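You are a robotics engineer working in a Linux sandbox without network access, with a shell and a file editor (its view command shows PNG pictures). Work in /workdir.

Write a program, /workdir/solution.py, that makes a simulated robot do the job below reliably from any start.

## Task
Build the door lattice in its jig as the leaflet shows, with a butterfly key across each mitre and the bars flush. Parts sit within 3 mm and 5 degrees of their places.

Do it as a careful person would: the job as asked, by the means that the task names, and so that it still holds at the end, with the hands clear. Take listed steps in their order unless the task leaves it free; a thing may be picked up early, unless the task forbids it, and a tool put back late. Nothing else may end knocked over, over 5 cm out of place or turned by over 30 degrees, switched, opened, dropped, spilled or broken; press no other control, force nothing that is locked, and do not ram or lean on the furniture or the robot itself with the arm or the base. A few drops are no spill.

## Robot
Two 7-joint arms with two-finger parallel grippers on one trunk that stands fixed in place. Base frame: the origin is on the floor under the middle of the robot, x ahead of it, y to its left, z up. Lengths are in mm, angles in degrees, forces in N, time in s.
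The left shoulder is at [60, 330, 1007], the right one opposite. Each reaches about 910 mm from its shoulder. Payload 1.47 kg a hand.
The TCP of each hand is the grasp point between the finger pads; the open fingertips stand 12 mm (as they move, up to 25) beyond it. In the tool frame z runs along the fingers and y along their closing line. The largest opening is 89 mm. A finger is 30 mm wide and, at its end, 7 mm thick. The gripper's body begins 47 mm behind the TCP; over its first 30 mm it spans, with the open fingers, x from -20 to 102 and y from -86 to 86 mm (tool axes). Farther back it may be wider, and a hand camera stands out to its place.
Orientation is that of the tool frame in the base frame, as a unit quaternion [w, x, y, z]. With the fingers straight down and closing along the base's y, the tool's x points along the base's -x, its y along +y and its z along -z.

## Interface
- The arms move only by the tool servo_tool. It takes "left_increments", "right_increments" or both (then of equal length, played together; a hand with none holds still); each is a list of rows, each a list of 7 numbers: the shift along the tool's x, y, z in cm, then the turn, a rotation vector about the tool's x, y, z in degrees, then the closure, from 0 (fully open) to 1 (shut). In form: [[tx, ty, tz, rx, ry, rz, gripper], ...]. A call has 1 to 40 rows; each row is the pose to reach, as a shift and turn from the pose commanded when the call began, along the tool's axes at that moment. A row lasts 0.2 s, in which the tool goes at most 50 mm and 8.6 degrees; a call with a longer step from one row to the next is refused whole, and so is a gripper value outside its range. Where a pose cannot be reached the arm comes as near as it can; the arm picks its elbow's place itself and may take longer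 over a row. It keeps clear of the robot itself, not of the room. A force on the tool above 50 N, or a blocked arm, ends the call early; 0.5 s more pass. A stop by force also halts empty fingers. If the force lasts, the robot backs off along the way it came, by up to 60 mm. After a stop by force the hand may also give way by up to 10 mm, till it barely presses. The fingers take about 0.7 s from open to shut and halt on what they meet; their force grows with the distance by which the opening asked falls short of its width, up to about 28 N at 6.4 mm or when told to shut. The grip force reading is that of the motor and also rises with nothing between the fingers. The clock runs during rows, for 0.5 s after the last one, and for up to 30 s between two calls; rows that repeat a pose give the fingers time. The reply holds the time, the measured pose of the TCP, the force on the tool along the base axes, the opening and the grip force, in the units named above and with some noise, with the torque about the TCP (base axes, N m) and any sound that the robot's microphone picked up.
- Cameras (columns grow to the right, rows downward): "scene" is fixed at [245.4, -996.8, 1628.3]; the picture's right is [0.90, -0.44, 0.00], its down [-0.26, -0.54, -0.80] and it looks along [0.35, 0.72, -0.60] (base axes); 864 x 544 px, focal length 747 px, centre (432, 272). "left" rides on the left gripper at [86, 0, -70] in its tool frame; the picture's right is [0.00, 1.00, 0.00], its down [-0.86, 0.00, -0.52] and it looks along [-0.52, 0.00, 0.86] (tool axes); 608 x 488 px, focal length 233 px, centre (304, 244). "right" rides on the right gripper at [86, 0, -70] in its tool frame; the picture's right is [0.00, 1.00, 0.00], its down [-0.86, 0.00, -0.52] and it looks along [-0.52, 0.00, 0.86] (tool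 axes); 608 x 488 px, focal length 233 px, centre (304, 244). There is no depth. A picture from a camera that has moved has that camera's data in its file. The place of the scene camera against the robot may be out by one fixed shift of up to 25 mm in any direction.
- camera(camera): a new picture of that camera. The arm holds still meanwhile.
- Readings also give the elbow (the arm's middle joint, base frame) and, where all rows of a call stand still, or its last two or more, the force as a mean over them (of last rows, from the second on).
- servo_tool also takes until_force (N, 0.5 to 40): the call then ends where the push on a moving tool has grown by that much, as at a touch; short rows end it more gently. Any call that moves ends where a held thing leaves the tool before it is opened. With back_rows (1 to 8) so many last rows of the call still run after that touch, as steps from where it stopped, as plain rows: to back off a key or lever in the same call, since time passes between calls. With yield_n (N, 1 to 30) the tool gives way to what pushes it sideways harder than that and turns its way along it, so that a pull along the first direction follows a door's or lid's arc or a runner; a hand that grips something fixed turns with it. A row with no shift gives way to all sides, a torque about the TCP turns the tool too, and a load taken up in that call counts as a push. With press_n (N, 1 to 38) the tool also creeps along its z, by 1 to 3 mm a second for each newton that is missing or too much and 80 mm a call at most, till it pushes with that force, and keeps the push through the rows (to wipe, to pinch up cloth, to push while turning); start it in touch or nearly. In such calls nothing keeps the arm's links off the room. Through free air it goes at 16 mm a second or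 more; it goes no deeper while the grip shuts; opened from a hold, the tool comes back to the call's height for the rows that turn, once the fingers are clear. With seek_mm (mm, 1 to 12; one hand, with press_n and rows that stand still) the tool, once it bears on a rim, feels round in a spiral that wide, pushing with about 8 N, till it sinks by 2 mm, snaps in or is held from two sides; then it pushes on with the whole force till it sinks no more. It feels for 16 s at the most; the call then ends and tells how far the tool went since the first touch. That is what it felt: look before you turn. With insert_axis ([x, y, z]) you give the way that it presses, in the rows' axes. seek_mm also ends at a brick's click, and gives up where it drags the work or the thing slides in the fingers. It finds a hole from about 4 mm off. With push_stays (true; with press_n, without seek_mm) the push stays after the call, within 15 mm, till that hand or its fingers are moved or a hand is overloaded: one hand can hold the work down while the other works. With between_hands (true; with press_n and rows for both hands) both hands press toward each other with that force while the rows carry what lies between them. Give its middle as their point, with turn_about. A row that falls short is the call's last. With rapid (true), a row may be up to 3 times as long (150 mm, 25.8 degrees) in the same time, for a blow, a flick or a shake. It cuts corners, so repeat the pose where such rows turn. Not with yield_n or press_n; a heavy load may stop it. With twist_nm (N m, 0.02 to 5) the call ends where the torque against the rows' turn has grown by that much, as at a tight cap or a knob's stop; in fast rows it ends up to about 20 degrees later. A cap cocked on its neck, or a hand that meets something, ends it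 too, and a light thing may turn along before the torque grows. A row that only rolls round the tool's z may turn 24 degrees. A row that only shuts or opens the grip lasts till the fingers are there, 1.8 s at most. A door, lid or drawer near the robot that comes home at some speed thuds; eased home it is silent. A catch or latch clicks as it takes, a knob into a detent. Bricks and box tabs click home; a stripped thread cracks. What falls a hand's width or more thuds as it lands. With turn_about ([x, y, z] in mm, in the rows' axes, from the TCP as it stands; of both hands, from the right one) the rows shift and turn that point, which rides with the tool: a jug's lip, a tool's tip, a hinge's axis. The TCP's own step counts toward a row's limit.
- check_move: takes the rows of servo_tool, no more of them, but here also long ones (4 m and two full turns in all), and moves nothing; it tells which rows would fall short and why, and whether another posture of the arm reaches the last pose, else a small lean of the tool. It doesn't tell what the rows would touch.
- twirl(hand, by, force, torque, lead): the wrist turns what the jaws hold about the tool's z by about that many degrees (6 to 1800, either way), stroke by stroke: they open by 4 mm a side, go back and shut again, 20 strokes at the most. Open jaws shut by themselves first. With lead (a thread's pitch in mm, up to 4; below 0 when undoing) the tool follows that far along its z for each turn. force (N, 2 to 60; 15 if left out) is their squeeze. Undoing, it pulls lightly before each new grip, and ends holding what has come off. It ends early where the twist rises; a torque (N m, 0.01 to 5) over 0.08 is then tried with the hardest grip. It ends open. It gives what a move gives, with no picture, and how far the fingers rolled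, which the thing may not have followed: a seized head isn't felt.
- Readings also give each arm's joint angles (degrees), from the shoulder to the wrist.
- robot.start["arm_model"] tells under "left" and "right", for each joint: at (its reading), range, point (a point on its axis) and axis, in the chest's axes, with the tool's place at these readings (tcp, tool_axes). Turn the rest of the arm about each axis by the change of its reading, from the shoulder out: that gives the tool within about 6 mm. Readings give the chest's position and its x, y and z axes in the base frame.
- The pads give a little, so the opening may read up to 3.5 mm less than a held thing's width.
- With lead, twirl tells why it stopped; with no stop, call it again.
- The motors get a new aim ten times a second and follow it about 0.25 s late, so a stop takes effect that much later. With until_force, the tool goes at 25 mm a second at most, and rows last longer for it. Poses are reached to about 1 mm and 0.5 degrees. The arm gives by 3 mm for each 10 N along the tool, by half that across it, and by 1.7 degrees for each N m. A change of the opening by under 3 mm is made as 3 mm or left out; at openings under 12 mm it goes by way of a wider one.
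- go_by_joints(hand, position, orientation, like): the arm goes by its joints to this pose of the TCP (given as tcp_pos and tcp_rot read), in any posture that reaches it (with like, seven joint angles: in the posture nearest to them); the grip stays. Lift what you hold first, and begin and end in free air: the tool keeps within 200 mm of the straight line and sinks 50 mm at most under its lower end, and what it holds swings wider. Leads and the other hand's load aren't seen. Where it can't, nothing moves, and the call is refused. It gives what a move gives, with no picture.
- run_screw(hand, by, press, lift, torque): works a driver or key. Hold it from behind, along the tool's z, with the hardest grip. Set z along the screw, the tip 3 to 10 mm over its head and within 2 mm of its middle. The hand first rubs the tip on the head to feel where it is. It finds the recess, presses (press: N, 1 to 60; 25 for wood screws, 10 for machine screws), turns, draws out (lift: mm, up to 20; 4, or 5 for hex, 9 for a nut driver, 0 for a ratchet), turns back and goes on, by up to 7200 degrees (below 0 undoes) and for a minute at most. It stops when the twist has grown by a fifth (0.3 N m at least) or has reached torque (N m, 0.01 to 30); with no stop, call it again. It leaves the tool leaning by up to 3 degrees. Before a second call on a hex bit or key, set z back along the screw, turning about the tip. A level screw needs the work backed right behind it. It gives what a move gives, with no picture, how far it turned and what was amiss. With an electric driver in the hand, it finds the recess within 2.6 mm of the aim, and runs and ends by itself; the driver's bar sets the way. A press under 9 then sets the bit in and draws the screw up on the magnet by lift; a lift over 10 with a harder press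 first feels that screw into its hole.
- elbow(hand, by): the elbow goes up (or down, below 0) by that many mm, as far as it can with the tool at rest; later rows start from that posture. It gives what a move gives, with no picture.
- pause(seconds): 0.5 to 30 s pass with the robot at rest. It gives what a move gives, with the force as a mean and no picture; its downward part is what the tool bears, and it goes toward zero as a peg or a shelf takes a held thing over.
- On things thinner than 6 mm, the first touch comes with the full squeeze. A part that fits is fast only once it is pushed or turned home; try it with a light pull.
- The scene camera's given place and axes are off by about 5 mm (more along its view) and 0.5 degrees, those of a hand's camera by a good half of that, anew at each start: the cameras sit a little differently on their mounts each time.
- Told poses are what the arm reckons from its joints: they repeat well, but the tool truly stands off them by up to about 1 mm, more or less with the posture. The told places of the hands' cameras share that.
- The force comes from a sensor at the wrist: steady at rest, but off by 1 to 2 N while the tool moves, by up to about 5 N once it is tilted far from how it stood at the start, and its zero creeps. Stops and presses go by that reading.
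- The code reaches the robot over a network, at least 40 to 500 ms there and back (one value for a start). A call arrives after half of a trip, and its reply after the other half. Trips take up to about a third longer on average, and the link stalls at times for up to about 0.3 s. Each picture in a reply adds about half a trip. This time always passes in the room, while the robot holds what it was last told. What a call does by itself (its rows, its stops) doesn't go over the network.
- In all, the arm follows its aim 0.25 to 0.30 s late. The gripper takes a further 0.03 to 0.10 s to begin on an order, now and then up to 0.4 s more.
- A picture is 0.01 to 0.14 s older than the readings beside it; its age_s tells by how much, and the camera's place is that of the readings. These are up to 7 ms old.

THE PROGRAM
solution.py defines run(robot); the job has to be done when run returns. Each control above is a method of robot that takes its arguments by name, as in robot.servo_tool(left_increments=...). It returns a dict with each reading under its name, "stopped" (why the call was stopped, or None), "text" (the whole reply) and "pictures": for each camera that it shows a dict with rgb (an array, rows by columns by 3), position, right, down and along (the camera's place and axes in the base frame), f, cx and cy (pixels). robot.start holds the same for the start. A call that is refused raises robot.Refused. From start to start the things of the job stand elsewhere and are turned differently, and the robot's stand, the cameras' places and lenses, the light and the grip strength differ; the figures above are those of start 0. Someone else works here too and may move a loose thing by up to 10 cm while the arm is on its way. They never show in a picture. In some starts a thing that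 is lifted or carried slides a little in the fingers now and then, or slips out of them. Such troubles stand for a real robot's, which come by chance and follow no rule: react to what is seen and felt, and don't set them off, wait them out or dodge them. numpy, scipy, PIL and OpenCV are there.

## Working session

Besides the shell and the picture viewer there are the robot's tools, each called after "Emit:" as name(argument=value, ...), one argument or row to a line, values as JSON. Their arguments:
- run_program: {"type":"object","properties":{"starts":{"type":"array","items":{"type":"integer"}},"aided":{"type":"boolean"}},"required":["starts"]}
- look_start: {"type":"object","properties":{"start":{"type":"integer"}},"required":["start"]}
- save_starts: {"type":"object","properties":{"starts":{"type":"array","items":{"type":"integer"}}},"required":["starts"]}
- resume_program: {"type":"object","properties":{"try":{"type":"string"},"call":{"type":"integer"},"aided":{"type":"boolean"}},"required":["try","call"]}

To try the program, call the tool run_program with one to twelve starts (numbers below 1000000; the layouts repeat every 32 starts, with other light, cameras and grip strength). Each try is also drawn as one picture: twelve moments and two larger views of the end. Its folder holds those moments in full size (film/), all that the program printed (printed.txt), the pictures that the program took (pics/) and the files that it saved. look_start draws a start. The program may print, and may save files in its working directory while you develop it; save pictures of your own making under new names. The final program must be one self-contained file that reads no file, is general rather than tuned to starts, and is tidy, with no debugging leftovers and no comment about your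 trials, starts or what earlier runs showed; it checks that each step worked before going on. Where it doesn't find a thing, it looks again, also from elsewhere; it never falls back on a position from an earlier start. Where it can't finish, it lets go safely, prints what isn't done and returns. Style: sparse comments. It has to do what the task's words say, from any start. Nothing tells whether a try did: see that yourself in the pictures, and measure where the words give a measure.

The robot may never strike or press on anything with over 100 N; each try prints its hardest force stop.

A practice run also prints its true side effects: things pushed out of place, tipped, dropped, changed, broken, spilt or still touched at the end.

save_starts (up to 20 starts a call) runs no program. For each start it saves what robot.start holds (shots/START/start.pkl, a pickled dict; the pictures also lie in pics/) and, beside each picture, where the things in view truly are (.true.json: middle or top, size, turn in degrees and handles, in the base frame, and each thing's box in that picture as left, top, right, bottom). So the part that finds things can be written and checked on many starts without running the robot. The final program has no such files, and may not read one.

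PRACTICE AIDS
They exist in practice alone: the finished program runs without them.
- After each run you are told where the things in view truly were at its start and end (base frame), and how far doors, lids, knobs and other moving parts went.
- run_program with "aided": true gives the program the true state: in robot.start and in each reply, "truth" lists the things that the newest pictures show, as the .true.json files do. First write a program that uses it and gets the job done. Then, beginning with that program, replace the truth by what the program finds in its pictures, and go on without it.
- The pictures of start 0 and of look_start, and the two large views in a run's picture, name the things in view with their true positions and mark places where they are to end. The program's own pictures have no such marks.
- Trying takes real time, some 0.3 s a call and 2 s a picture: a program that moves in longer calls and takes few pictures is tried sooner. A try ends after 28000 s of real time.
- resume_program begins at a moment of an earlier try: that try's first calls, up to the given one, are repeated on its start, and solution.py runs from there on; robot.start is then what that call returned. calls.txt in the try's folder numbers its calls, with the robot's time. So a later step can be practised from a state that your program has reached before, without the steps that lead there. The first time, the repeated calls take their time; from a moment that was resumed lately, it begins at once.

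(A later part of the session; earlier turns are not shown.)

```bash
cd /workdir && wc -l src/*.py && cat src/a_core.py
```

```text
  294 src/a_core.py
  202 src/b_vision.py
  297 src/c_find.py
  187 src/d_arm.py
  228 src/e_plan.py
  210 src/f_bench.py
  340 src/g_job.py
   33 src/z_run.py
 1791 total
"""Builds the door lattice in its jig: rails, butterfly keys, lower bars, upper bars.

Poses are 4x4 matrices in the base frame (mm); angles are in degrees. A part's own frame has
its origin in the middle of its underside, x along its length and z up.
"""
import collections
import contextlib
import functools
import itertools

import cv2
import numpy as np
from scipy.ndimage import gaussian_filter1d
from scipy.optimize import least_squares
from scipy.spatial import ConvexHull, cKDTree
from scipy.spatial.transform import Rotation

BENCH_HEIGHT = 740.0
JIG_HALF, JIG_FLOOR, JIG_PLATE = 145.0, 8.0, 11.0
FRAME_TOP = 30.0
RAIL_OFFSET = 109.0
BAR_LINES = (-66.0, -26.0, 26.0, 66.0)
FULL_OPENING = 89.0
TRAVEL_HEIGHT = 58.0
CAMERA_PLACE, GAZE = np.array([86.0, 0, -70]), np.array([-0.28, 0, 0.96])
FIXTURES, BARS = ("jig", "rack"), ("lower bar", "upper bar")
BOX_EDGES = [(i + k, (i + 1) % 4 + k) for i in range(4) for k in (0, 4)] + [(i, i + 4) for i in range(4)]
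BOX_FACES = np.array([(0, 1, 5, 4), (1, 2, 6, 5), (2, 3, 7, 6), (3, 0, 4, 7), (0, 1, 2, 3), (4, 5, 6, 7)])


# Geometry

def frame(position=(0, 0, 0), turn=(0, 0, 0)):
    pose = np.eye(4)
    pose[:3, :3] = cv2.Rodrigues(np.radians(np.asarray(turn, float)))[0]
    pose[:3, 3] = position
    return pose


def flat(x, y, z, yaw=0.0):
    return frame((x, y, z), (0, 0, yaw))


def leaning(position, heading, lean):
    """Tool pose with the fingers pointing down and, by the lean, toward the heading."""
    return flat(*position, heading) @ frame(turn=(0, -lean, 0)) @ np.diag([1.0, -1, -1, 1])


def inv(pose):
    return np.linalg.inv(pose)


def apply(pose, points):
    return np.asarray(points, float) @ pose[:3, :3].T + pose[:3, 3]


def raised(pose, height):
    return frame((0, 0, height)) @ pose


def turn_of(pose):
    return Rotation.from_matrix(pose[:3, :3]).as_rotvec(degrees=True)


def yaw_of(pose):
    return np.degrees(np.arctan2(pose[1, 0], pose[0, 0]))


def heading_of(tool):
    return np.degrees(np.arctan2(tool[0, 1], -tool[1, 1]))


def apart(a, b):
    step = inv(a) @ b
    return np.linalg.norm(step[:3, 3]), np.linalg.norm(turn_of(step))


def between(a, b, share):
    step = inv(a) @ b
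    return a @ frame(step[:3, 3] * share, turn_of(step) * share)


def wrap(angle):
    return (angle + 180) % 360 - 180


def unit(vectors):
    return vectors / np.linalg.norm(vectors, axis=-1, keepdims=True).clip(1e-12)


def box(x0, x1, y0, y1, z0, z1):
    return [(x0, y0), (x1, y0), (x1, y1), (x0, y1)], z0, z1


def corners_of(prisms):
    return np.array([[(*xy, z) for z in (z0, z1) for xy in outline]
                     for outline, z0, z1 in prisms], float)


def half_spaces(corners):
    a, b, c, d = (corners[:, index] for index in BOX_FACES.T)
    normals = unit(np.cross(c - a, d - b))
    normals *= np.sign(((a - corners.mean(1, keepdims=True)) * normals).sum(2, keepdims=True))
    return normals, (normals * a).sum(2)


def ray_lengths(points, directions, normals, offsets):
    """How far the rays go before they meet one of the solids; infinite if they meet none."""
    size = (len(directions), *offsets.shape)
    normals = normals.reshape(-1, 3).T
    rate = (directions @ normals).reshape(size)
    rate[np.abs(rate) < 1e-9] = 1e-9
    reach = (offsets - (points @ normals).reshape(len(points), *offsets.shape)) / rate
    enter, leave = np.where(rate < 0, reach, 0).max(2), np.where(rate > 0, reach, 1e9).min(2)
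    return np.where(enter < leave, enter, np.inf).min(1)


class Shape:
    """A solid made of four-sided prisms, with sample points along its true edges."""

    def __init__(self, prisms, spacing):
        self.corners = corners_of(prisms)
        self.low, self.high = self.corners.min((0, 1)), self.corners.max((0, 1))
        self.hull = corners_of([box(*np.column_stack([self.low, self.high]).ravel())])[0]
        self.faces, self.hull_faces = half_spaces(self.corners), half_spaces(self.hull[None])
        points, tangents = [], []
        for corner, (i, j) in itertools.product(self.corners, BOX_EDGES):
            count = max(1, int(np.linalg.norm(corner[j] - corner[i]) / spacing))
            points += [corner[i] + (corner[j] - corner[i]) * (k + 0.5) / count for k in range(count)]
            tangents += [corner[j] - corner[i]] * count
        points, tangents = np.array(points), unit(np.array(tangents))
        u = unit(np.cross(tangents, [0.3, 0.5, 0.81]))
        v = np.cross(tangents, u)
        probes = np.array([np.cos(a) * u + np.sin(a) * v for a in np.arange(24) * np.pi / 12])
        inside = np.array([self.contains(points + 0.03 * probe) for probe in probes])
        solid, outward = inside.sum(0), -unit((probes * inside[..., None]).sum(0))
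        keep = np.flatnonzero((solid != 12) & (solid < 24))
        doubles = cKDTree(points[keep]).query_pairs(0.4 * spacing, output_type="ndarray")
        keep = np.delete(keep, doubles[:, 1])
        self.points, self.tangents, self.outward = points[keep], tangents[keep], outward[keep]
        self.convex = solid[keep] < 12

    def contains(self, points):
        normals, offsets = self.faces
        depth = (points @ normals.reshape(-1, 3).T).reshape(len(points), *offsets.shape)
        return (depth <= offsets + 1e-9).all(2).any(1)

    def hides(self, points, eye, skin):
        directions = unit(eye - points)
        hidden = ray_lengths(points, directions, *self.hull_faces) < np.inf
        hidden[hidden] = ray_lengths(points[hidden], directions[hidden], self.faces[0], self.faces[1] - skin) < np.inf
        return hidden

    def surface(self, count):
        """Points spread over the faces, and their normals, as long as the area that each stands for."""
        a, b, c, d = (self.corners[:, index].reshape(-1, 3) for index in BOX_FACES.T)
        areas = np.cumsum(np.linalg.norm(np.cross(c - a, d - b), axis=1) / 2)
        face = np.searchsorted(areas, (np.arange(count) + 0.5) * areas[-1] / count)
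        u, v = (np.arange(count)[:, None] * ratio % 1 for ratio in (0.75488, 0.56984))
        points = (a[face] * u + b[face] * (1 - u)) * v + (d[face] * u + c[face] * (1 - u)) * (1 - v)
        normals = self.faces[0].reshape(-1, 3)[face]
        outer = ~self.contains(points + 0.05 * normals)
        return points[outer], normals[outer] * areas[-1] / count


def jig_prisms():
    outer, inner, end, floor, top = 144.75, 125.5, 70.2, 7.6, 16.6
    prisms = [box(-outer, outer, -outer, outer, 0, floor)]
    for a, b in itertools.product((1, -1), repeat=2):
        prisms += [box(a * inner, a * outer, b * end, b * outer, floor, top),
                   box(a * end, a * inner, b * inner, b * outer, floor, top)]
    return prisms


def rack_prisms():
    half_x, half_y, slot, floor, top = 112.8, 130.8, 100.25, 5.0, 9.6
    walls = [-half_y, *(32 * (k - 3.5) + s * 5 for k in range(8) for s in (-1, 1)), half_y]
    return ([box(-half_x, half_x, -half_y, half_y, 0, floor)]
            + [box(s * slot, s * half_x, -half_y, half_y, floor, top) for s in (1, -1)]
            + [box(-slot, slot, a, b, floor, top) for a, b in zip(walls[::2], walls[1::2])])


def teeth(half_length, half_gap):
    ends = [-half_length, *(line + s * half_gap for line in BAR_LINES for s in (-1, 1)), half_length]
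    return list(zip(ends[::2], ends[1::2]))


def rail_prisms():
    """The side with the pockets faces +y."""
    top, socket_floor, end = 22.0, 14.0, 70.33
    prisms = [box(-end, end, -16, 10, 0, top), box(-end, end, 10, 16, 0, 4)]
    prisms += [box(a, b, 10, 16, 4, top) for a, b in teeth(end, 4.33)[1:-1]]
    tip, heel = np.array([124.8, -16]), np.array([92.8, 16])
    along, inward, middle = unit(heel - tip), unit(np.array([-1.0, -1])), (tip + heel) / 2
    waist = [middle + s * 4.92 * along for s in (-1, 1)]
    wing = [middle + s * 8.4 * along + 14.2 * inward for s in (-1, 1)]
    foot = (wing[0][0], -16)
    pieces = [([(end, -16), tip, heel, (end, 16)], 0, socket_floor),
              ([foot, tip, waist[0], wing[0]], socket_floor, top),
              ([(end, -16), foot, wing[0], wing[1]], socket_floor, top),
              ([wing[1], waist[1], heel, (end, 16)], socket_floor, top),
              ([(end, -16), wing[1], (end, 16), (end, 0)], socket_floor, top)]
    return prisms + [(np.array(outline) * (s, 1), z0, z1) for s in (1, -1) for outline, z0, z1 in pieces]


def key_prisms():
    return [([(0, -4.42), (s * 13.85, -7.8), (s * 13.85, 7.8), (0, 4.42)], 0.2, 16.8) for s in (1, -1)]


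def bar_prisms(notches_up):
    spine, comb = ((0.1, 8.7), (8.7, 17.9)) if notches_up else ((9.3, 17.9), (0.1, 9.3))
    return ([box(-98.15, 98.15, -3.96, 3.96, *spine)]
            + [box(a, b, -3.96, 3.96, *comb) for a, b in teeth(98.15, 4.58)])


SHAPES = {"jig": Shape(jig_prisms(), 3.0), "rack": Shape(rack_prisms(), 3.5),
          "rail": Shape(rail_prisms(), 1.8), "key": Shape(key_prisms(), 0.9),
          "lower bar": Shape(bar_prisms(True), 1.5), "upper bar": Shape(bar_prisms(False), 1.5)}


class Thing:
    def __init__(self, kind, pose, settled=False):
        self.kind, self.pose, self.settled = kind, pose, settled

    @property
    def shape(self):
        return SHAPES[self.kind]

    @property
    def hull(self):
        return apply(self.pose, self.shape.hull)

    @property
    def pale(self):
        return self.kind in ("key", *BARS)

    @property
    def up(self):
        """The thing's own axis that points up most nearly."""
        rise = self.pose[2, :3]
        return np.sign(rise) * (np.arange(3) == np.abs(rise).argmax())

    @property
    def tip(self):
        """The turn that lays the upright part on the face on which it now lies."""
        x, y, z = self.up
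        return (180, 0, 0) if z < 0 else (90 * y, -90 * x, 0)

    @property
    def plain(self):
        """Whether a face without notches is on top."""
        return self.kind != "key" and self.up[2] == (1 if self.kind == "upper bar" else -1)

    def crisp(self, index):
        """Which of these edge samples lie neither in a corner nor low down, where shadows blur them."""
        levels = self.shape.hull @ self.up
        floor = levels.max() - 3.5 if self.pale else levels.min() + 1
        return self.shape.convex[index] & (self.shape.points[index] @ self.up > floor)


def resting(kind, turn):
    """Pose of a part that is turned over like this and rests centred on the origin."""
    corners = apply(frame(turn=turn), SHAPES[kind].hull)
    return frame((*-corners.mean(0)[:2], -round(corners[:, 2].min())), turn)


def like_poses(kind, pose):
    """The poses at which a part takes up the same room as at this one."""
    turns = [(0, 0, 0), (0, 0, 180), (180, 0, 0), (0, 180, 0)][:{"rail": 1, "key": 4}.get(kind, 2)]
    return [pose @ resting(kind, turn) for turn in turns]


def offsets(part, goal):
    """How far the part's corners are from where they belong: sideways at most, and in height at most."""
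    gaps = min((part.hull - apply(pose, part.shape.hull) for pose in like_poses(part.kind, goal)),
               key=np.linalg.norm)
    return np.linalg.norm(gaps[:, :2], axis=1).max(), gaps[:, 2].max()


def tip_length(opening):
    return np.interp(opening, [0, 18, 36, 53, 71, 89], [25.0, 25.5, 24.7, 22.6, 18.6, 12.5])


def hand_boxes(opening):
    """Pads, ribs, links, body and camera of a hand, in its tool frame."""
    tip, inner = tip_length(opening), opening / 2
    boxes = []
    for s in (1, -1):
        boxes += [box(-15, 15, s * inner, s * (inner + 6.6), tip - 42, tip),
                  box(-8.5, 8.5, s * inner, s * (inner + 12.5), tip - 42, tip - 7),
                  box(-17, 17, s * inner, s * (inner + 20), tip - 55, tip - 36),
                  box(-18, 18, s * inner, s * min(86, inner + 58), -47, tip - 54)]
    return boxes + [box(-24, 28, -65, 65, -77, -47), box(-38, 38, -65, 65, -150, -77),
                    box(66, 104, -20, 20, -100, -58), box(-50, 50, -50, 50, -330, -150)]
```

```bash
cd /workdir && cat src/b_vision.py src/c_find.py
```

```text
# Fitting shapes to the edges in pictures

JIG_TO_HOUSING = np.array([0.771, 0.775, 0.835])
IN_PLANE, IN_SEAT = (2, 2, 0.02, 0.02, 0.01, 1), (4, 4, 4, 1, 2, 3)
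ON_LEVEL, NEAR_LEVEL, ANYHOW = (9, 9, 0.3, 0, 0, 9), (9, 9, 9, 0.5, 0.5, 9), (9, 9, 9, 9, 9, 9)


class Shot:
    """A picture of a hand camera, with the best known pose of that camera."""

    def __init__(self, picture, camera, mount, opening):
        self.image = np.asarray(picture["rgb"], np.float32)
        self.focal, self.centre = picture["f"], np.array([picture["cx"], picture["cy"]]) - 0.5
        self.camera, self.mount, self.opening = camera, mount, opening
        rows, columns = self.image.shape[:2]
        housing = self.image[-rows // 15:-3, 3 * columns // 8:5 * columns // 8]
        self.grey = np.median(housing, axis=(0, 1)).clip(20) * JIG_TO_HOUSING
        mask = np.ones(self.image.shape[:2], np.uint8)
        mask[2:-2, 2:-2] = 0
        for corners in corners_of(hand_boxes(opening)[:9]):
            outline = self.project(apply(self.tool, corners)).astype(np.int32)
            cv2.fillConvexPoly(mask, cv2.convexHull(outline), 1)
        self.free = cv2.dilate(mask, np.ones((11, 11))) == 0

    @property
    def tool(self):
        return self.camera @ inv(self.mount)

    @property
    def eye(self):
        return self.camera[:3, 3]

    def project(self, points):
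        local = (points - self.eye) @ self.camera[:3, :3]
        return self.centre + self.focal * local[..., :2] / local[..., 2:].clip(1.0)

    def sees(self, pixels):
        column, row = np.moveaxis(np.rint(pixels).astype(int), -1, 0)
        rows, columns = self.free.shape
        return self.free[row.clip(0, rows - 1), column.clip(0, columns - 1)]

    def sample(self, pixels, method=cv2.INTER_CUBIC):
        pixels = pixels.astype(np.float32)
        return cv2.remap(self.image, pixels[..., 0], pixels[..., 1], method,
                         borderMode=cv2.BORDER_REPLICATE)

    def trace(self, points, tangents):
        pixels = self.project(points)
        along = unit(self.project(points + 0.1 * tangents) - pixels)
        return pixels, along, along[:, ::-1] * (1, -1)

    def in_sight(self, points, owner, things):
        index = np.flatnonzero(self.sees(self.project(points)))
        for other in things:
            if len(index):
                local = inv(other.pose)
                index = index[~other.shape.hides(apply(local, points[index]), apply(local, self.eye),
                                                 0.02 if other is owner else 0.0)]
        return index

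    def clear_edges(self, things, wanted):
        """For each wanted thing, its edge samples that are in sight and apart from other edges."""
        spans = {t: self.project(apply(t.pose, t.shape.hull)) for t in things}

        def overlap(a, b):
            return (spans[a].min(0) < spans[b].max(0) + 4).all() and (spans[b].min(0) < spans[a].max(0) + 4).all()

        visible, traces = {}, []
        for thing in things:
            if any(overlap(thing, other) and (thing.pale or not other.pale) for other in wanted):
                points = apply(thing.pose, thing.shape.points)
                index = self.in_sight(points, thing, [t for t in things if overlap(t, thing)])
                visible[thing] = index
                traces.append(self.trace(points[index], thing.shape.tangents[index] @ thing.pose[:3, :3].T))
        pixels, _, normals = (np.vstack(column) for column in zip(*traces))
        alone = np.ones(len(pixels), bool)
        pairs = cKDTree(pixels).query_pairs(3.0, output_type="ndarray")
        for own, other in (pairs.T, pairs.T[::-1]):
            gap = pixels[own] - pixels[other]
            across = np.abs((gap * normals[own]).sum(1))
            alike = np.abs((normals[own] * normals[other]).sum(1)) > 0.6
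            alone[own[(across > 0.5) & (alike | ((gap ** 2).sum(1) - across ** 2 < 1))]] = False
        parts = np.split(alone, np.cumsum([len(index) for index in visible.values()])[:-1])
        return {t: index[ok] for (t, index), ok in zip(visible.items(), parts) if t in wanted}

    def match(self, points, tangents, span):
        """Offset (px) from each edge sample to the edge nearby, its weight, and px per mm of shift."""
        pixels, along, normals = self.trace(points, tangents)
        steps = np.arange(-span - 2.5, span + 2.6, 0.5)
        line = pixels[:, None] + steps[:, None] * normals[:, None]
        profile = sum(self.sample(line + k * along[:, None]) for k in (-1, 0, 1)) / 3
        slope = 2 * np.linalg.norm(gaussian_filter1d(profile, 1.3, axis=1, order=1), axis=2)
        peaks = (slope >= np.roll(slope, 1, 1)) & (slope > np.roll(slope, -1, 1)) & (np.abs(steps) <= span)
        best = (slope * peaks * np.exp(-0.85 * (steps / span) ** 2)).argmax(1).clip(1, len(steps) - 2)
        rows = np.arange(len(best))
        before, peak, after = (slope[rows, best + k] for k in (-1, 0, 1))
        offset = steps[best] + (0.25 * (before - after) / np.minimum(before - 2 * peak + after, -1e-6)).clip(-1, 1)
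        weight = np.where(peaks[rows, best] & (peak > 3.5), np.minimum(peak / 15, 1), 0)
        axes = self.camera[:3, :3]
        depth = (points - self.eye) @ axes[:, 2]
        gain = np.column_stack([self.focal * normals, -((pixels - self.centre) * normals).sum(1)])
        return offset, weight, gain / depth[:, None] @ axes.T


def match_edges(shot, thing, index, span):
    """Points, offsets (px), weights, px per mm of shift, and px per mm that the thing seems to swell."""
    shape, axes = thing.shape, thing.pose[:3, :3]
    points = apply(thing.pose, shape.points[index])
    offset, weight, gain = shot.match(points, shape.tangents[index] @ axes.T, span)
    weight = weight * np.where(thing.crisp(index), 1.0, 0.25)
    return points, offset, weight, gain, (gain * (shape.outward[index] @ axes.T)).sum(1)


def robust_step(pivot, prior, freedom, matches, span, sign=1):
    """The motion about the pivot that best closes the matched offsets."""
    points, offset, weight, gain, swell = (np.concatenate(column) for column in zip(*matches))
    gain = sign * gain @ pivot[:3, :3]
    slope = np.column_stack([gain, np.radians(np.cross(apply(inv(pivot), points), gain)), swell])
    gone = inv(prior) @ pivot
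    gone, stiffness = np.r_[gone[:3, 3], turn_of(gone), 0], np.maximum((*freedom, 0.5), 1e-4) ** -2.0
    step = np.zeros(7)
    for scale in np.geomspace(span, max(0.3, span / 5), 6):
        trust = weight / (1 + ((offset - slope @ step) / scale) ** 2)
        step = np.linalg.solve(slope.T @ (slope * trust[:, None]) + np.diag(stiffness),
                               slope.T @ (trust * offset) - stiffness * gone)
    return pivot @ frame(step[:3], step[3:6]) @ inv(pivot)


def fit_thing(thing, shots, things, freedom, spans=(5, 3, 2, 1.5), pivot=None):
    """Moves the thing onto its edges; freedom is the spread of shifts and turns at the pivot."""
    things = [t for t in things if t is not thing] + [thing]
    if pivot is None:
        pivot = flat(*thing.hull.mean(0), yaw_of(thing.pose))
    prior = pivot
    for count, span in enumerate(spans):
        if count % 2 == 0:
            seen = [(shot, shot.clear_edges(things, [thing])[thing]) for shot in shots]
            seen = [(shot, index) for shot, index in seen if len(index)]
        if not seen:
            return 0.0
        motion = robust_step(pivot, prior, freedom, [match_edges(s, thing, i, span) for s, i in seen], span)
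        thing.pose, pivot = motion @ thing.pose, motion @ pivot
    return support(thing, seen)


def support(thing, seen):
    """Share of the expected edges that are there, for the worse of two edge directions."""
    found, crosswise = [], []
    for shot, index in seen:
        _, offset, weight, gain, _ = match_edges(shot, thing, index, 3)
        crisp, across = thing.crisp(index), np.abs(thing.shape.tangents[index, 0]) < 0.9
        leeway = 0.25 + 0.008 * across * np.abs(thing.shape.points[index, 0])
        near = np.abs(offset) < 0.55 + leeway * np.linalg.norm(gain, axis=1)
        found += list((near & (weight > 0))[crisp])
        crosswise += list(across[crisp])
    found, crosswise = np.array(found, bool), np.array(crosswise, bool)
    shares = [found[group].mean() for group in (crosswise, ~crosswise) if group.sum() > 2]
    return min(shares) if len(found) > 15 else 0.0


def fit_camera(shot, things, landmarks):
    """Corrects the camera's pose by things whose places are settled."""
    seen = []
    for thing, index in shot.clear_edges(things, landmarks).items():
        rays = apply(thing.pose, thing.shape.points[index]) - shot.eye
        index = index[unit(rays)[:, 2] < -0.45]
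        if len(index) > 20:
            seen.append((thing, index))
    start, freedom = shot.camera, (0.5, 0.5, 0.5, 0.04, 0.04, 0.04)
    for span in (4, 3, 2, 1.5) if seen else ():
        matches = [match_edges(shot, thing, index, span) for thing, index in seen]
        shot.camera = robust_step(shot.camera, start, freedom, matches, span, -1) @ shot.camera


def fit_mount(shots, jig):
    """The error of a camera's told pose, from several views of the jig, which is located too."""
    told, values = [shot.camera for shot in shots], np.zeros(10)

    def misfit(values, views):
        error, place = frame(values[:3], values[3:6]), jig.pose @ flat(*values[6:])
        gaps = [inv(place) @ camera @ error @ seen for camera, seen in views]
        return np.concatenate([values[:3] / 4, values[3:6] / 0.4]
                              + [np.r_[gap[:3, 3] / 0.2, turn_of(gap) / 0.06] for gap in gaps])

    for spans in ((10, 7, 4, 3, 2, 1.5), (4, 3, 2, 1.5), (2, 1.5)):
        views = []
        for shot, camera in zip(shots, told):
            shot.camera = camera @ frame(values[:3], values[3:6])
            seen = Thing("jig", jig.pose @ flat(*values[6:]))
            if fit_thing(seen, [shot], [], (8, 8, 8, 0.7, 0.7, 0.7), spans) > 0.65:
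                views.append((camera, inv(shot.camera) @ seen.pose))
        if len(views) < 3:
            return None
        fit = least_squares(misfit, values, loss="soft_l1", args=(views,))
        values = fit.x
    print('mount', len(views), values.round(2), 'rms', np.sqrt((fit.fun[6:].reshape(-1, 6) ** 2).mean(0)).round(2))  # DBG
    if len(views) < 5 or np.abs(fit.fun).mean() > 3:
        return None
    jig.pose = jig.pose @ flat(*values[6:])
    return frame(values[:3], values[3:6])


# Finding things

CONVINCING = 0.76


def tint(kind, colours, grey):
    """From 0 to 1: how well colours, taken relative to the jig's grey, suit the kind."""
    red, green, blue = np.moveaxis(np.log(colours.clip(1) / grey), -1, 0)

    def ramp(value, low, high):
        return np.clip((value - low) / (high - low), 0, 1)

    if kind in ("jig", "rack"):
        return ramp(red + blue - 2 * green, -0.22, -0.1) * ramp(np.abs(blue - red), 0.2, 0.1) * ramp(green, 0.55, 0.3)
    if kind == "rail":
        return ramp(red - green, 0.14, 0.28)
    glare = ramp(colours[..., 0], 235, 252)
    lit, shaded = ramp(green, -0.35, 0.15), ramp(green, -1.1, -0.7) * ramp(2 * green - red - blue, 0.0, 0.08)
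    return ramp(red - blue + 0.13 * glare, 0.08, 0.22) * ramp(red - green, -0.12, 0.0) * np.maximum(lit, shaded)


class TopView:
    """The pictures, laid together on a level plane."""

    def __init__(self, shots, kind, centre, half, height, cell):
        self.cell, self.origin = cell, np.subtract(centre, half)
        xs, ys = (np.arange(c - h, c + h, cell) for c, h in zip(centre, half))
        grid = np.stack([*np.meshgrid(xs, ys, indexing="ij"), np.full((len(xs), len(ys)), height)], -1)
        layers, total = np.zeros((*grid.shape[:2], 3)), np.zeros(grid.shape[:2])
        for shot in shots:
            pixels = shot.project(grid)
            weight = shot.sees(pixels) * (-unit(grid - shot.eye)[..., 2]) ** 6
            if not weight.any():
                continue
            colours = shot.sample(pixels, cv2.INTER_LINEAR)
            smooth = cv2.GaussianBlur(np.log(colours + 15), (0, 0), 0.9)
            slope = (cv2.Sobel(smooth, -1, 0, 1) + 1j * cv2.Sobel(smooth, -1, 1, 0)) / 8
            doubled = (slope ** 2).sum(2)
            doubled /= np.abs(doubled) + 0.03 ** 2
            layers += weight[..., None] * np.dstack([tint(kind, colours, shot.grey), doubled.real, doubled.imag])
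            total += weight
        layers /= total[..., None].clip(1e-9)
        self.tint, self.edges = layers[..., 0].astype(np.float32), layers[..., 1] + 1j * layers[..., 2]

    def at(self, layer, points):
        index = np.rint((points - self.origin) / self.cell).astype(int).clip(0, np.array(layer.shape) - 1)
        return layer[index[..., 0], index[..., 1]]


def footprint(shape, pose, cell, half):
    image = np.zeros((2 * half + 1, 2 * half + 1), np.uint8)
    for corners in apply(pose, shape.corners):
        outline = np.rint((corners[:, 1::-1] / cell + half) * 16).astype(np.int32)
        cv2.fillConvexPoly(image, cv2.convexHull(outline), 1, shift=4)
    return image


def likely_places(view, shape, lying, taken, most):
    """Places and yaws where a patch of the right tint has the thing's outline."""
    radius = np.linalg.norm(apply(lying, shape.hull)[:, :2], axis=1).max()
    half = int(radius / view.cell) + 4
    free = view.tint.copy()
    for thing in taken:
        outline = (apply(thing.pose, thing.shape.hull)[:, :2] - view.origin)[:, ::-1] / view.cell
        cv2.fillConvexPoly(free, cv2.convexHull(np.rint(outline).astype(np.int32)), 0)
    best, yaws = np.zeros(free.shape), np.zeros(free.shape)
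    for yaw in np.arange(-90, 90, 4 if radius > 50 else 15):
        inside = footprint(shape, flat(0, 0, 0, yaw) @ lying, view.cell, half)
        ring = cv2.dilate(inside, np.ones((5, 5))) - inside
        score = cv2.filter2D(free, -1, (inside / inside.sum() - 0.7 * ring / ring.sum()).astype(np.float32),
                             borderType=cv2.BORDER_CONSTANT)
        yaws[score > best] = yaw
        best = np.maximum(best, score)
    cells = np.dstack([*np.indices(best.shape), np.zeros(best.shape)]) * view.cell + (*view.origin, 0)
    size = np.abs(apply(lying, shape.hull)).max(0)[:2]
    for _ in range(most):
        peak = np.unravel_index(best.argmax(), best.shape)
        if best[peak] < 0.22:
            return
        place = flat(*cells[peak], yaws[peak])
        yield place
        best[(np.abs(apply(inv(place), cells)[..., :2]) < size + 7).all(2)] = 0


def snap_to_edges(shots, kind, place, lying):
    """The pose near this place at which the outline of the top face meets most edges."""
    shape = SHAPES[kind]
    points, tangents = apply(lying, shape.points), shape.tangents @ lying[:3, :3].T
    top = np.flatnonzero((points[:, 2] > points[:, 2].max() - (4 if kind == "key" else 1))
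                         & (np.abs(tangents[:, 2]) < 0.5))
    top = top[::1 + len(top) // 300]
    points, doubled = points[top], -(tangents[top, 0] + 1j * tangents[top, 1]) ** 2
    crosswise = np.abs(tangents[top, 0]) < 0.9
    weights = np.where(crosswise, 1 / max(crosswise.sum(), 1), 1 / max((~crosswise).sum(), 1))
    radius = np.linalg.norm(points[:, :2], axis=1).max()
    half = np.abs(points @ place[:3, :3].T).max(0)[:2] + 25
    view = TopView(shots, kind, place[:2, 3], half, place[2, 3] + points[:, 2].mean(), 1.0)
    shifts = np.array(list(itertools.product(range(-12, 13), range(-7, 8), [0]))) @ place[:3, :3].T
    yaws = np.arange(-5, 5.1, 0.5) if radius > 50 else np.arange(-90, 90, 4.0)
    if kind == "rail" or (radius > 50 and lying[2, 2] < 0.9):
        yaws = np.r_[yaws, yaws + 180]
    options = []
    for yaw in yaws:
        pose = place @ flat(0, 0, 0, yaw)
        edges = view.at(view.edges, (apply(pose, points) + shifts[:, None])[..., :2])
        scores = (edges @ (weights * np.conj(doubled * np.exp(2j * np.radians(yaw_of(pose)))))).real
        options.append((scores.max(), frame(shifts[scores.argmax()]) @ pose @ lying))
    return max(options, key=lambda option: option[0])[1]


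def best_shots(shots, thing):
    """Up to three pictures that show most of the thing from nearest by, the best one first."""
    points = apply(thing.pose, thing.shape.points[::10])
    worth = {shot: np.mean(shot.sees(shot.project(points)) / np.linalg.norm(points - shot.eye, axis=1) ** 3)
             for shot in shots}
    ranked = sorted(shots, key=worth.get, reverse=True)[:3]
    return [shot for shot in ranked if worth[shot] >= 0.3 * worth[ranked[0]]]


def likeness(thing, shots, things, unseen=0.0):
    """Fits the thing on its level; from 0 to 1, how well edges, colour and free room bear it out."""
    shape, up, others = thing.shape, thing.up, [other for other in things if other is not thing]
    top = (shape.points - 3 * shape.outward * (up == 0))[shape.points @ up > (shape.hull @ up).max() - 3.5]
    shares, weights = [], []
    for shot in best_shots(shots, thing):
        seen = Thing(thing.kind, thing.pose)
        share = fit_thing(seen, [shot], others, ON_LEVEL)
        face = apply(seen.pose, top)
        face = face[shot.in_sight(face, seen, others)]
        if len(face) > 0.3 * len(top):
            thing.pose = thing.pose if shares else seen.pose
            colour = tint(thing.kind, shot.sample(shot.project(face[None])), shot.grey).mean()
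            shares.append(min(share, 0.3 + colour) * (np.abs(seen.hull - thing.hull).max() < 6))
            weights.append((len(face) / np.linalg.norm(face.mean(0) - shot.eye)) ** 3)
    core = apply(thing.pose, shape.points - 3 * shape.outward)
    thing.note = np.round(shares, 2)  # DBG
    if not shares:
        return unseen
    if any(t.shape.contains(apply(inv(t.pose), core)).mean() > 0.05 for t in others):
        return 0.0
    return (max(shares) + np.average(shares, weights=weights)) / 2


def merit(option):
    """A plain top fits a notched one too, but not the other way round."""
    share, thing = option
    return share + 0.2 * (share > 0.8 and not thing.plain)


def candidates(kinds, shots, things, region, level, lying=np.eye(4), freedom=ON_LEVEL, most=14):
    """Likeness and pose of things of these like kinds, other than those known, at about this level."""
    shape, fixture = SHAPES[kinds[0]], kinds[0] in FIXTURES
    view = TopView(shots, kinds[0], *region, level + apply(lying, shape.hull)[:, 2].max(), 4.0 if fixture else 2.5)
    taken = [t for t in things if (fixture or t.kind not in FIXTURES) and t.hull[:, 2].max() > level + 3]
    for place in likely_places(view, shape, lying, taken, most):
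        place = raised(place, level)
        near = best_shots(shots, Thing(kinds[0], place @ lying))
        options = []
        for kind in kinds:
            thing = Thing(kind, snap_to_edges(near if freedom is ON_LEVEL else near[:1], kind, place, lying))
            if freedom is not ON_LEVEL:
                fit_thing(thing, near[:1], things, freedom, (6, 4, 3, 2))
                fit_thing(thing, near, things, freedom, (7, 5))
            options.append((likeness(thing, near, things), thing))
        for o in options: o[1].notes = [q[0] for q in options]  # DBG
        yield max(options, key=merit)


class Trace:
    """Where a picture shows the colour of a kind of part, though no known thing accounts for it."""

    def __init__(self, shot, kind, things, level):
        self.shot, size = shot, shot.free.shape
        pixels = np.indices(size)[::-1].transpose(1, 2, 0)
        rays = unit(np.dstack([(pixels - shot.centre) / shot.focal, np.ones(size)])) @ shot.camera[:3, :3].T
        self.depth, alike = (shot.eye[2] - level) / (-rays[..., 2]).clip(1e-3), np.zeros(size, np.uint8)
        for thing in things:
            outline = cv2.convexHull(shot.project(thing.hull).clip(-9999, 9999).astype(np.int32))
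            over = np.nonzero(cv2.fillConvexPoly(np.zeros_like(alike), outline, 1) & shot.free)
            depth = ray_lengths(apply(inv(thing.pose), [shot.eye]), rays[over] @ thing.pose[:3, :3],
                                *thing.shape.faces)
            alike[over] = np.where(depth < self.depth[over], thing.pale or thing.kind == kind, alike[over])
            self.depth[over] = np.minimum(depth, self.depth[over])
        self.value = (2 * tint(kind, cv2.GaussianBlur(shot.image, (0, 0), 0.8), shot.grey) - 1) * shot.free
        self.value = np.minimum(self.value, 1.0 - cv2.dilate(alike, np.ones((5, 5))))

    def at(self, points):
        """From -1 to 1: how much the picture speaks for the part's being at each point."""
        row, column = np.moveaxis(np.rint(self.shot.project(points)[..., ::-1]).astype(int)
                                  .clip(0, np.array(self.value.shape) - 1), -1, 0)
        hidden = np.linalg.norm(self.shot.eye - points, axis=-1) > self.depth[row, column] + 2
        return np.where(hidden, -0.25, self.value[row, column])


def coverage(traces, surface, poses):
    """For each pose, the pixels within the part's outline that have its colour, less those that haven't."""
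    points, normals = (vectors @ poses[..., :3, :3].swapaxes(-1, -2) for vectors in surface)
    points, total = points + poses[..., None, :3, 3], 0.0
    for trace in traces:
        sight = trace.shot.eye - points
        areas = (sight * normals).sum(-1).clip(0) * trace.shot.focal ** 2 / np.linalg.norm(sight, axis=-1) ** 3
        total += (areas * trace.at(points)).sum(-1)
    return total


def scattered(random, size, shift, turn):
    """Random poses with these spreads."""
    poses = np.tile(np.eye(4), (*size, 1, 1))
    turns = Rotation.from_euler("xyz", random.normal(0, turn, (np.prod(size), 3)), degrees=True)
    poses[..., :3, :3] = turns.as_matrix().reshape(*size, 3, 3)
    poses[..., :3, 3] = random.normal(0, shift, (*size, 3))
    return poses


def covering_poses(kind, traces, seeds, random):
    """Unlike poses near the seeds at which the part fills a patch of its colour, the best one first."""
    shape = SHAPES[kind]
    centre, half = shape.hull.mean(0), (shape.high - shape.low) / 2
    points, normals = shape.surface(240)
    swell = 1 + 4 / half
    surface, halo = (points - centre, normals), ((points - centre) * swell, normals * swell.prod() / swell)

    def fill(poses):
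        return coverage(traces, surface, poses) - 0.3 * coverage(traces, halo, poses)

    def climb(poses, spreads):
        for spread in spreads:
            steps = scattered(random, (len(poses), 16), spread * np.sqrt(half / 9),
                              np.degrees(1.5 * spread / np.sqrt(half @ half - half ** 2)))
            steps[:, 0] = np.eye(4)
            options = poses[:, None] @ steps
            scores = fill(options)
            poses = options[np.arange(len(poses)), scores.argmax(1)][np.argsort(-scores.max(1))[:-1]]
        return poses

    poses = scattered(random, (4000,), 2, (360, 360 if kind == "key" else 7, 360))
    poses[:, :3, 3] += random.choice(seeds, len(poses))
    poses = climb(poses[np.argsort(-fill(poses))[:50]], np.geomspace(6, 1.2, 25))
    turns = np.array([frame(turn=(roll, 0, 0)) for roll in range(0, 360, 45)])
    poses = climb((poses[:6, None] @ turns).reshape(-1, 4, 4), np.geomspace(3, 0.5, 25))
    poses = (poses[:, None] @ np.array([np.eye(4), frame(turn=(0, 180, 0))])).reshape(-1, 4, 4)
    found = []
    for pose in poses @ frame(-centre):
        if all(max(apart(pose, twin)) > 20 for other in found for twin in like_poses(kind, other)):
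            found.append(pose)
    return found[:16]


def find_stray(kind, shots, things, region, level, random):
    """Likeness and pose of what looks most like a part that lies anyhow, also on other things."""
    traces = [Trace(shot, kind, things, level) for shot in shots]
    centre, half = np.array([*region[0], level + 30]), np.array([*region[1], 30])
    seeds = random.uniform(centre - half, centre + half, (int(half.prod() / 10), 3))
    seeds = seeds[sum(trace.at(seeds) for trace in traces) > 1.2]
    options, surface = [(0.0, 0.0, None)], SHAPES[kind].surface(3000)
    for pose in covering_poses(kind, traces, seeds, random) if len(seeds) else ():
        part = Thing(kind, pose)
        fit_thing(part, best_shots(shots, part), things, ANYHOW, (6, 4, 3, 2, 1.5))
        share = likeness(part, shots, things)
        options.append((merit((share, part)) * coverage(traces, surface, part.pose), share, part))
    return max(options, key=lambda option: (option[1] > CONVINCING, option[0]))[1:]


def fit_held(part, shot, things):
    """Moves a held part to where it now sits; a great change has to show clearly to be believed."""
    expected, fits, others = part.pose, [], [thing for thing in things if thing is not part]
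    pads = flat(*apply(shot.tool, (0, 0, 15)), heading_of(shot.tool))

    def consider(sunk, turn, doubt, *method):
        seen = Thing(part.kind, raised(pads @ frame(turn=turn) @ inv(pads) @ expected, -sunk))
        share = fit_thing(seen, [shot], others, *method)
        shift, angle = np.linalg.norm((seen.hull - part.hull).mean(0)), apart(seen.pose, expected)[1]
        if not sunk or seen.hull[:, 2].mean() < part.hull[:, 2].mean() - 1:
            fits.append((share - doubt - 0.01 * shift - 0.004 * angle, share, seen.pose))

    consider(0, (0, 0, 0), 0.0, IN_PLANE, (2, 1.5, 1.5))
    consider(0, (0, 0, 0), 0.02, IN_PLANE)
    for sunk in (2.5, 5, 8) if max(fit[1] for fit in fits) < 0.9 else ():
        consider(sunk, (0, 0, 0), 0.12, (0.5, 0.5, 4, 0.02, 0.01, 1))
    if part.kind == "key":
        pads[:3, 3] = part.hull.mean(0)
        for sunk, roll in itertools.product((0, 4), range(-40, 41, 10)):
            consider(sunk, (0, roll, 0), 0.2 + 0.02 * sunk, (2, 1, 4, 3, 8, 3), (7, 5, 3, 2, 1.5), pads)
    elif max(fit[1] for fit in fits) < 0.72:
        for sunk, pitch in itertools.product((0, 3, 7), (0, -6, 6, -14, 14, -24, 24)):
            consider(sunk, (0, pitch, 0), 0.12, (5, 1, 5, 3, 5, 5), (7, 5, 3, 2, 1.5), pads)
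    scores, shares, poses = (np.array(column) for column in zip(*fits))
    if part.kind == "key":
        # Its few edges fit at several rolls; its outline tells them apart.
        trace = Trace(shot, "key", [thing for thing in others if thing.pale], 0.0)
        covered = coverage([trace], part.shape.surface(3000), poses)
        scores += covered * max(covered.max(), 0) / 4e5
    part.pose = poses[scores.argmax()]
    part.note = scores.argmax(), shares[:2].max()  # DBG
    return shares[scores.argmax()]
```

```bash
cd /workdir && cat src/d_arm.py
```

```text
# Arms

class Trouble(Exception):
    """A step that didn't work out and may be tried again."""


class Arm:
    def __init__(self, robot, side):
        self.robot, self.side = robot, side
        self.sign = 1 if side == "left" else -1
        model, chest = robot.start["arm_model"][side], np.array(robot.start["chest position"])
        self.zero, self.limits = np.array(model["at"]), np.array(model["range"])
        self.points, self.axes = np.array(model["point"]) + chest, unit(np.array(model["axis"]))
        self.rest = frame(model["tcp"] + chest, turn_of(np.array(model["tool_axes"]).T))
        self.shoulder = self.points[0]
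        self.length = (np.linalg.norm(self.points[3] - self.shoulder)
                       + np.linalg.norm(self.points[4] - self.points[3]))
        wrist = apply(inv(self.rest), self.points[4])
        self.wrist_back, self.wrist_aside = -wrist[2], np.hypot(*wrist[:2])
        self.closure, self.told_mounts, self.mount_error = 0.0, [], np.eye(4)
        self.held, self.grip, self.width, self.snug = None, None, 0.0, False
        self.read(robot.start)
        self.aim = self.pose
        # Both turn true poses into the arm's own: over the whole bench, and where it last looked.
        self.bias, self.drift = np.eye(4), np.eye(4)

    def read(self, reply):
        w, x, y, z = reply[self.side + "_tcp_rot"]
        self.pose = frame(reply[self.side + "_tcp_pos"], Rotation.from_quat([x, y, z, w]).as_rotvec(degrees=True))
        self.joints = np.array(reply[self.side + "_joint angles"])
        self.opening, self.squeeze = reply[self.side + "_width"], reply[self.side + "_grasp_force"]
        self.force = np.array(reply[self.side + "_ft_force"])  # DBG

    def arrive(self, reply, goal):
        """Takes in the reply to a move; tells why it was stopped, if it was."""
        self.read(reply)
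        stopped, (distance, angle) = reply["stopped"], apart(self.pose, goal)
        self.aim = self.pose if stopped or distance > 2 or angle > 1 else goal
        if self.held and (abs(self.opening - self.width) > 3 or "left the tool" in (stopped or "")):
            self.held.pose = self.pose @ self.grip
            raise Trouble(f"the {self.held.kind} slipped out of the fingers")
        return stopped

    def forward(self, joints):
        motion, points, axes = np.eye(4), [], []
        for point, axis, angle in zip(self.points, self.axes, joints - self.zero):
            points.append(apply(motion, point))
            axes.append(motion[:3, :3] @ axis)
            link = frame(turn=axis * angle)
            link[:3, 3] = point - link[:3, :3] @ point
            motion = motion @ link
        return motion @ self.rest, np.array(points), np.array(axes)

    def slack(self, poses):
        """How far the arm is from being stretched straight at these tool poses."""
        along = poses[..., :3, 2]
        offset = poses[..., :3, 3] - self.wrist_back * along - self.shoulder
        aside = np.linalg.norm(np.cross(offset, along), axis=-1) - self.wrist_aside
        return self.length - np.hypot((offset * along).sum(-1), aside)

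    def twist(self, poses):
        """The tool's heading, counted from the direction in which the arm reaches."""
        offset = poses[..., :3, 3] - self.wrist_back * poses[..., :3, 2] - self.shoulder
        return wrap(heading_of(poses) - np.degrees(np.arctan2(offset[1], offset[0])))

    def posture(self, pose):
        """Joint angles that reach the pose with the elbow up and the wrist straight, or None."""
        offset = pose[:3, 3] - self.wrist_back * pose[:3, 2] - self.shoulder
        joints = np.array([np.degrees(np.arctan2(offset[1], offset[0])) * self.axes[0, 2], 25, 0, 95, 0, 50,
                           -self.twist(pose) * (self.axes[6] @ self.rest[:3, 2])])
        low, high = self.limits[:, 0] + 6, self.limits[:, 1] - 6
        low[3] = 27
        for count in range(50):
            reached, points, axes = self.forward(joints)
            error = np.r_[(pose - reached)[:3, 3] / 300, np.radians(turn_of(pose @ inv(reached)))]
            if count > 20 and np.abs(error).max() < 3e-4:
                return joints
            slope = np.vstack([np.cross(axes, reached[:3, 3] - points).T / 300, axes.T])
            ease = -np.radians(joints) * (0, 0, 0.5, 0, 0.12, 0, 0) * (count < 20)
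            step = ease + slope.T @ np.linalg.solve(slope @ slope.T + 1e-4 * np.eye(6), error - slope @ ease)
            joints = np.clip(joints + np.degrees(step) * min(1, 0.4 / (np.abs(step).max() + 1e-9)), low, high)
        return None

    def play(self, poses, **options):
        """Follows the poses, one a row."""
        rows = []
        for pose in poses:
            step = inv(self.aim) @ pose
            rows.append([float(v) for v in (*step[:3, 3] / 10, *turn_of(step), self.closure)])
        try:
            reply = self.robot.servo_tool(**{self.side + "_increments": rows}, **options)
        except self.robot.Refused as refusal:
            raise Trouble(f"a move was refused: {refusal}") from refusal
        return self.arrive(reply, poses[-1])

    def glide(self, *goals, stride=20.0, **options):
        """Goes straight from pose to pose, by stride mm a row."""
        poses = [self.aim]
        for goal in goals:
            distance, angle = apart(poses[-1], goal)
            count = int(np.clip(max(distance / stride, angle / 6) + 1, 1, 38 // len(goals)))
            poses += [between(poses[-1], goal, k / count) for k in range(1, count + 1)]
        return self.play(poses[1:] + poses[-1:], **options)

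    def open_to(self, opening):
        self.closure = float(np.clip(1 - opening / FULL_OPENING, 0, 1))
        self.play([self.aim] * 2)

    def hold(self, part, snug):
        """Notes that the fingers have shut on the part."""
        self.held, self.width, self.snug = part, self.opening, snug
        self.grip = inv(self.aim) @ self.drift @ part.pose
        if self.opening < 3:
            raise Trouble(f"the {part.kind} slipped out of the fingers")

    def let_go(self):
        """Opens the fingers a little; in a snug grip, not so far that their backs jam in the notches."""
        for spare in (1.9, 2.4, 2.2, 1.6, 2.7, 1.1) * 4 if self.snug else (4.4, 6):
            self.open_to(self.width + spare)
            if self.snug: dbg('loosen', round(self.opening - self.width, 1), spare, self.squeeze)  # DBG
            if self.squeeze < 1 and 0.25 < self.opening - self.width < (2.45 if self.snug else 9):
                return
            self.open_to(0)
        raise Trouble("the fingers don't come free")

    def work_down(self, seat, force, radius):
        """Lowers the tool to the seat and circles where it catches; gives the height that is left."""
        self.glide(raised(seat, -3), stride=2, until_force=5)
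        for _ in range(3):
            left = self.pose[2, 3] - seat[2, 3]
            dbg('   caught', round(left, 2), (self.pose - seat)[:2, 3], self.force)  # DBG
            if left < 1.3:
                break
            here = raised(seat, left - 1.2)
            circle = [frame((radius * np.cos(a), radius * np.sin(a), 0)) @ here for a in np.arange(14) / 2]
            self.play(circle + [here] * 2)
            self.glide(raised(seat, -3), stride=2, until_force=force)
            if self.pose[2, 3] - seat[2, 3] > left - 1:
                break
        return self.pose[2, 3] - seat[2, 3]

    def outline(self):
        """Corners of the hand and of what it holds, in the tool frame."""
        corners = corners_of(hand_boxes(self.opening)).reshape(-1, 3)
        return np.vstack([corners, apply(self.grip, self.held.shape.hull)]) if self.held else corners

    def sweep(self, goal):
        """The poses that a move by the joints passes through."""
        joints = self.posture(goal)
        if joints is None:
            raise Trouble("a pose is out of reach")
        return [self.forward(step)[0] for step in np.linspace(self.joints, joints, 11)]

    def swing(self, goal, splits=3):
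        """Goes through free air by the joints, in pieces that keep near the straight line."""
        poses = self.sweep(goal)
        lowest = np.array([apply(pose, self.outline())[:, 2].min() for pose in poses])
        sag = (np.linspace(lowest[0], lowest[-1], len(poses)) - lowest).max()
        bulge = poses[5][:3, 3] - (poses[0][:3, 3] + goal[:3, 3]) / 2
        turned = flat(0, 0, 0, wrap(np.diff([heading_of(pose) for pose in poses])).sum() / 2)
        middle = between(turned @ poses[0], inv(turned) @ goal, 0.5)
        middle[:3, 3] = poses[5][:3, 3] - bulge
        if splits and (sag > 7 or np.linalg.norm(bulge) > 25) and self.posture(middle) is not None:
            self.swing(middle, splits - 1)
            self.swing(goal, splits - 1)
            return
        x, y, z, w = (float(v) for v in Rotation.from_matrix(goal[:3, :3]).as_quat())
        try:
            stopped = self.arrive(self.robot.go_by_joints(
                hand=self.side, position=goal[:3, 3].tolist(), orientation=[w, x, y, z],
                like=self.posture(goal).tolist()), goal)
        except self.robot.Refused as e:
            dbg('refused', e, goal[:3, 3])  # DBG
            stopped = self.glide(middle, goal, stride=30)
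        if stopped:
            raise Trouble(stopped)

    def shoot(self):
        picture = self.robot.camera(camera=self.side)["pictures"][self.side]
        axes = np.array([picture["right"], picture["down"], picture["along"]]).T
        told = frame(picture["position"], turn_of(axes))
        mount = inv(self.pose) @ told
        self.told_mounts.append(np.r_[mount[:3, 3], turn_of(mount)])
        mount = frame(*np.median(self.told_mounts, axis=0).reshape(2, 3))
        return Shot(picture, inv(self.bias) @ told @ self.mount_error, mount @ self.mount_error, self.opening)
```

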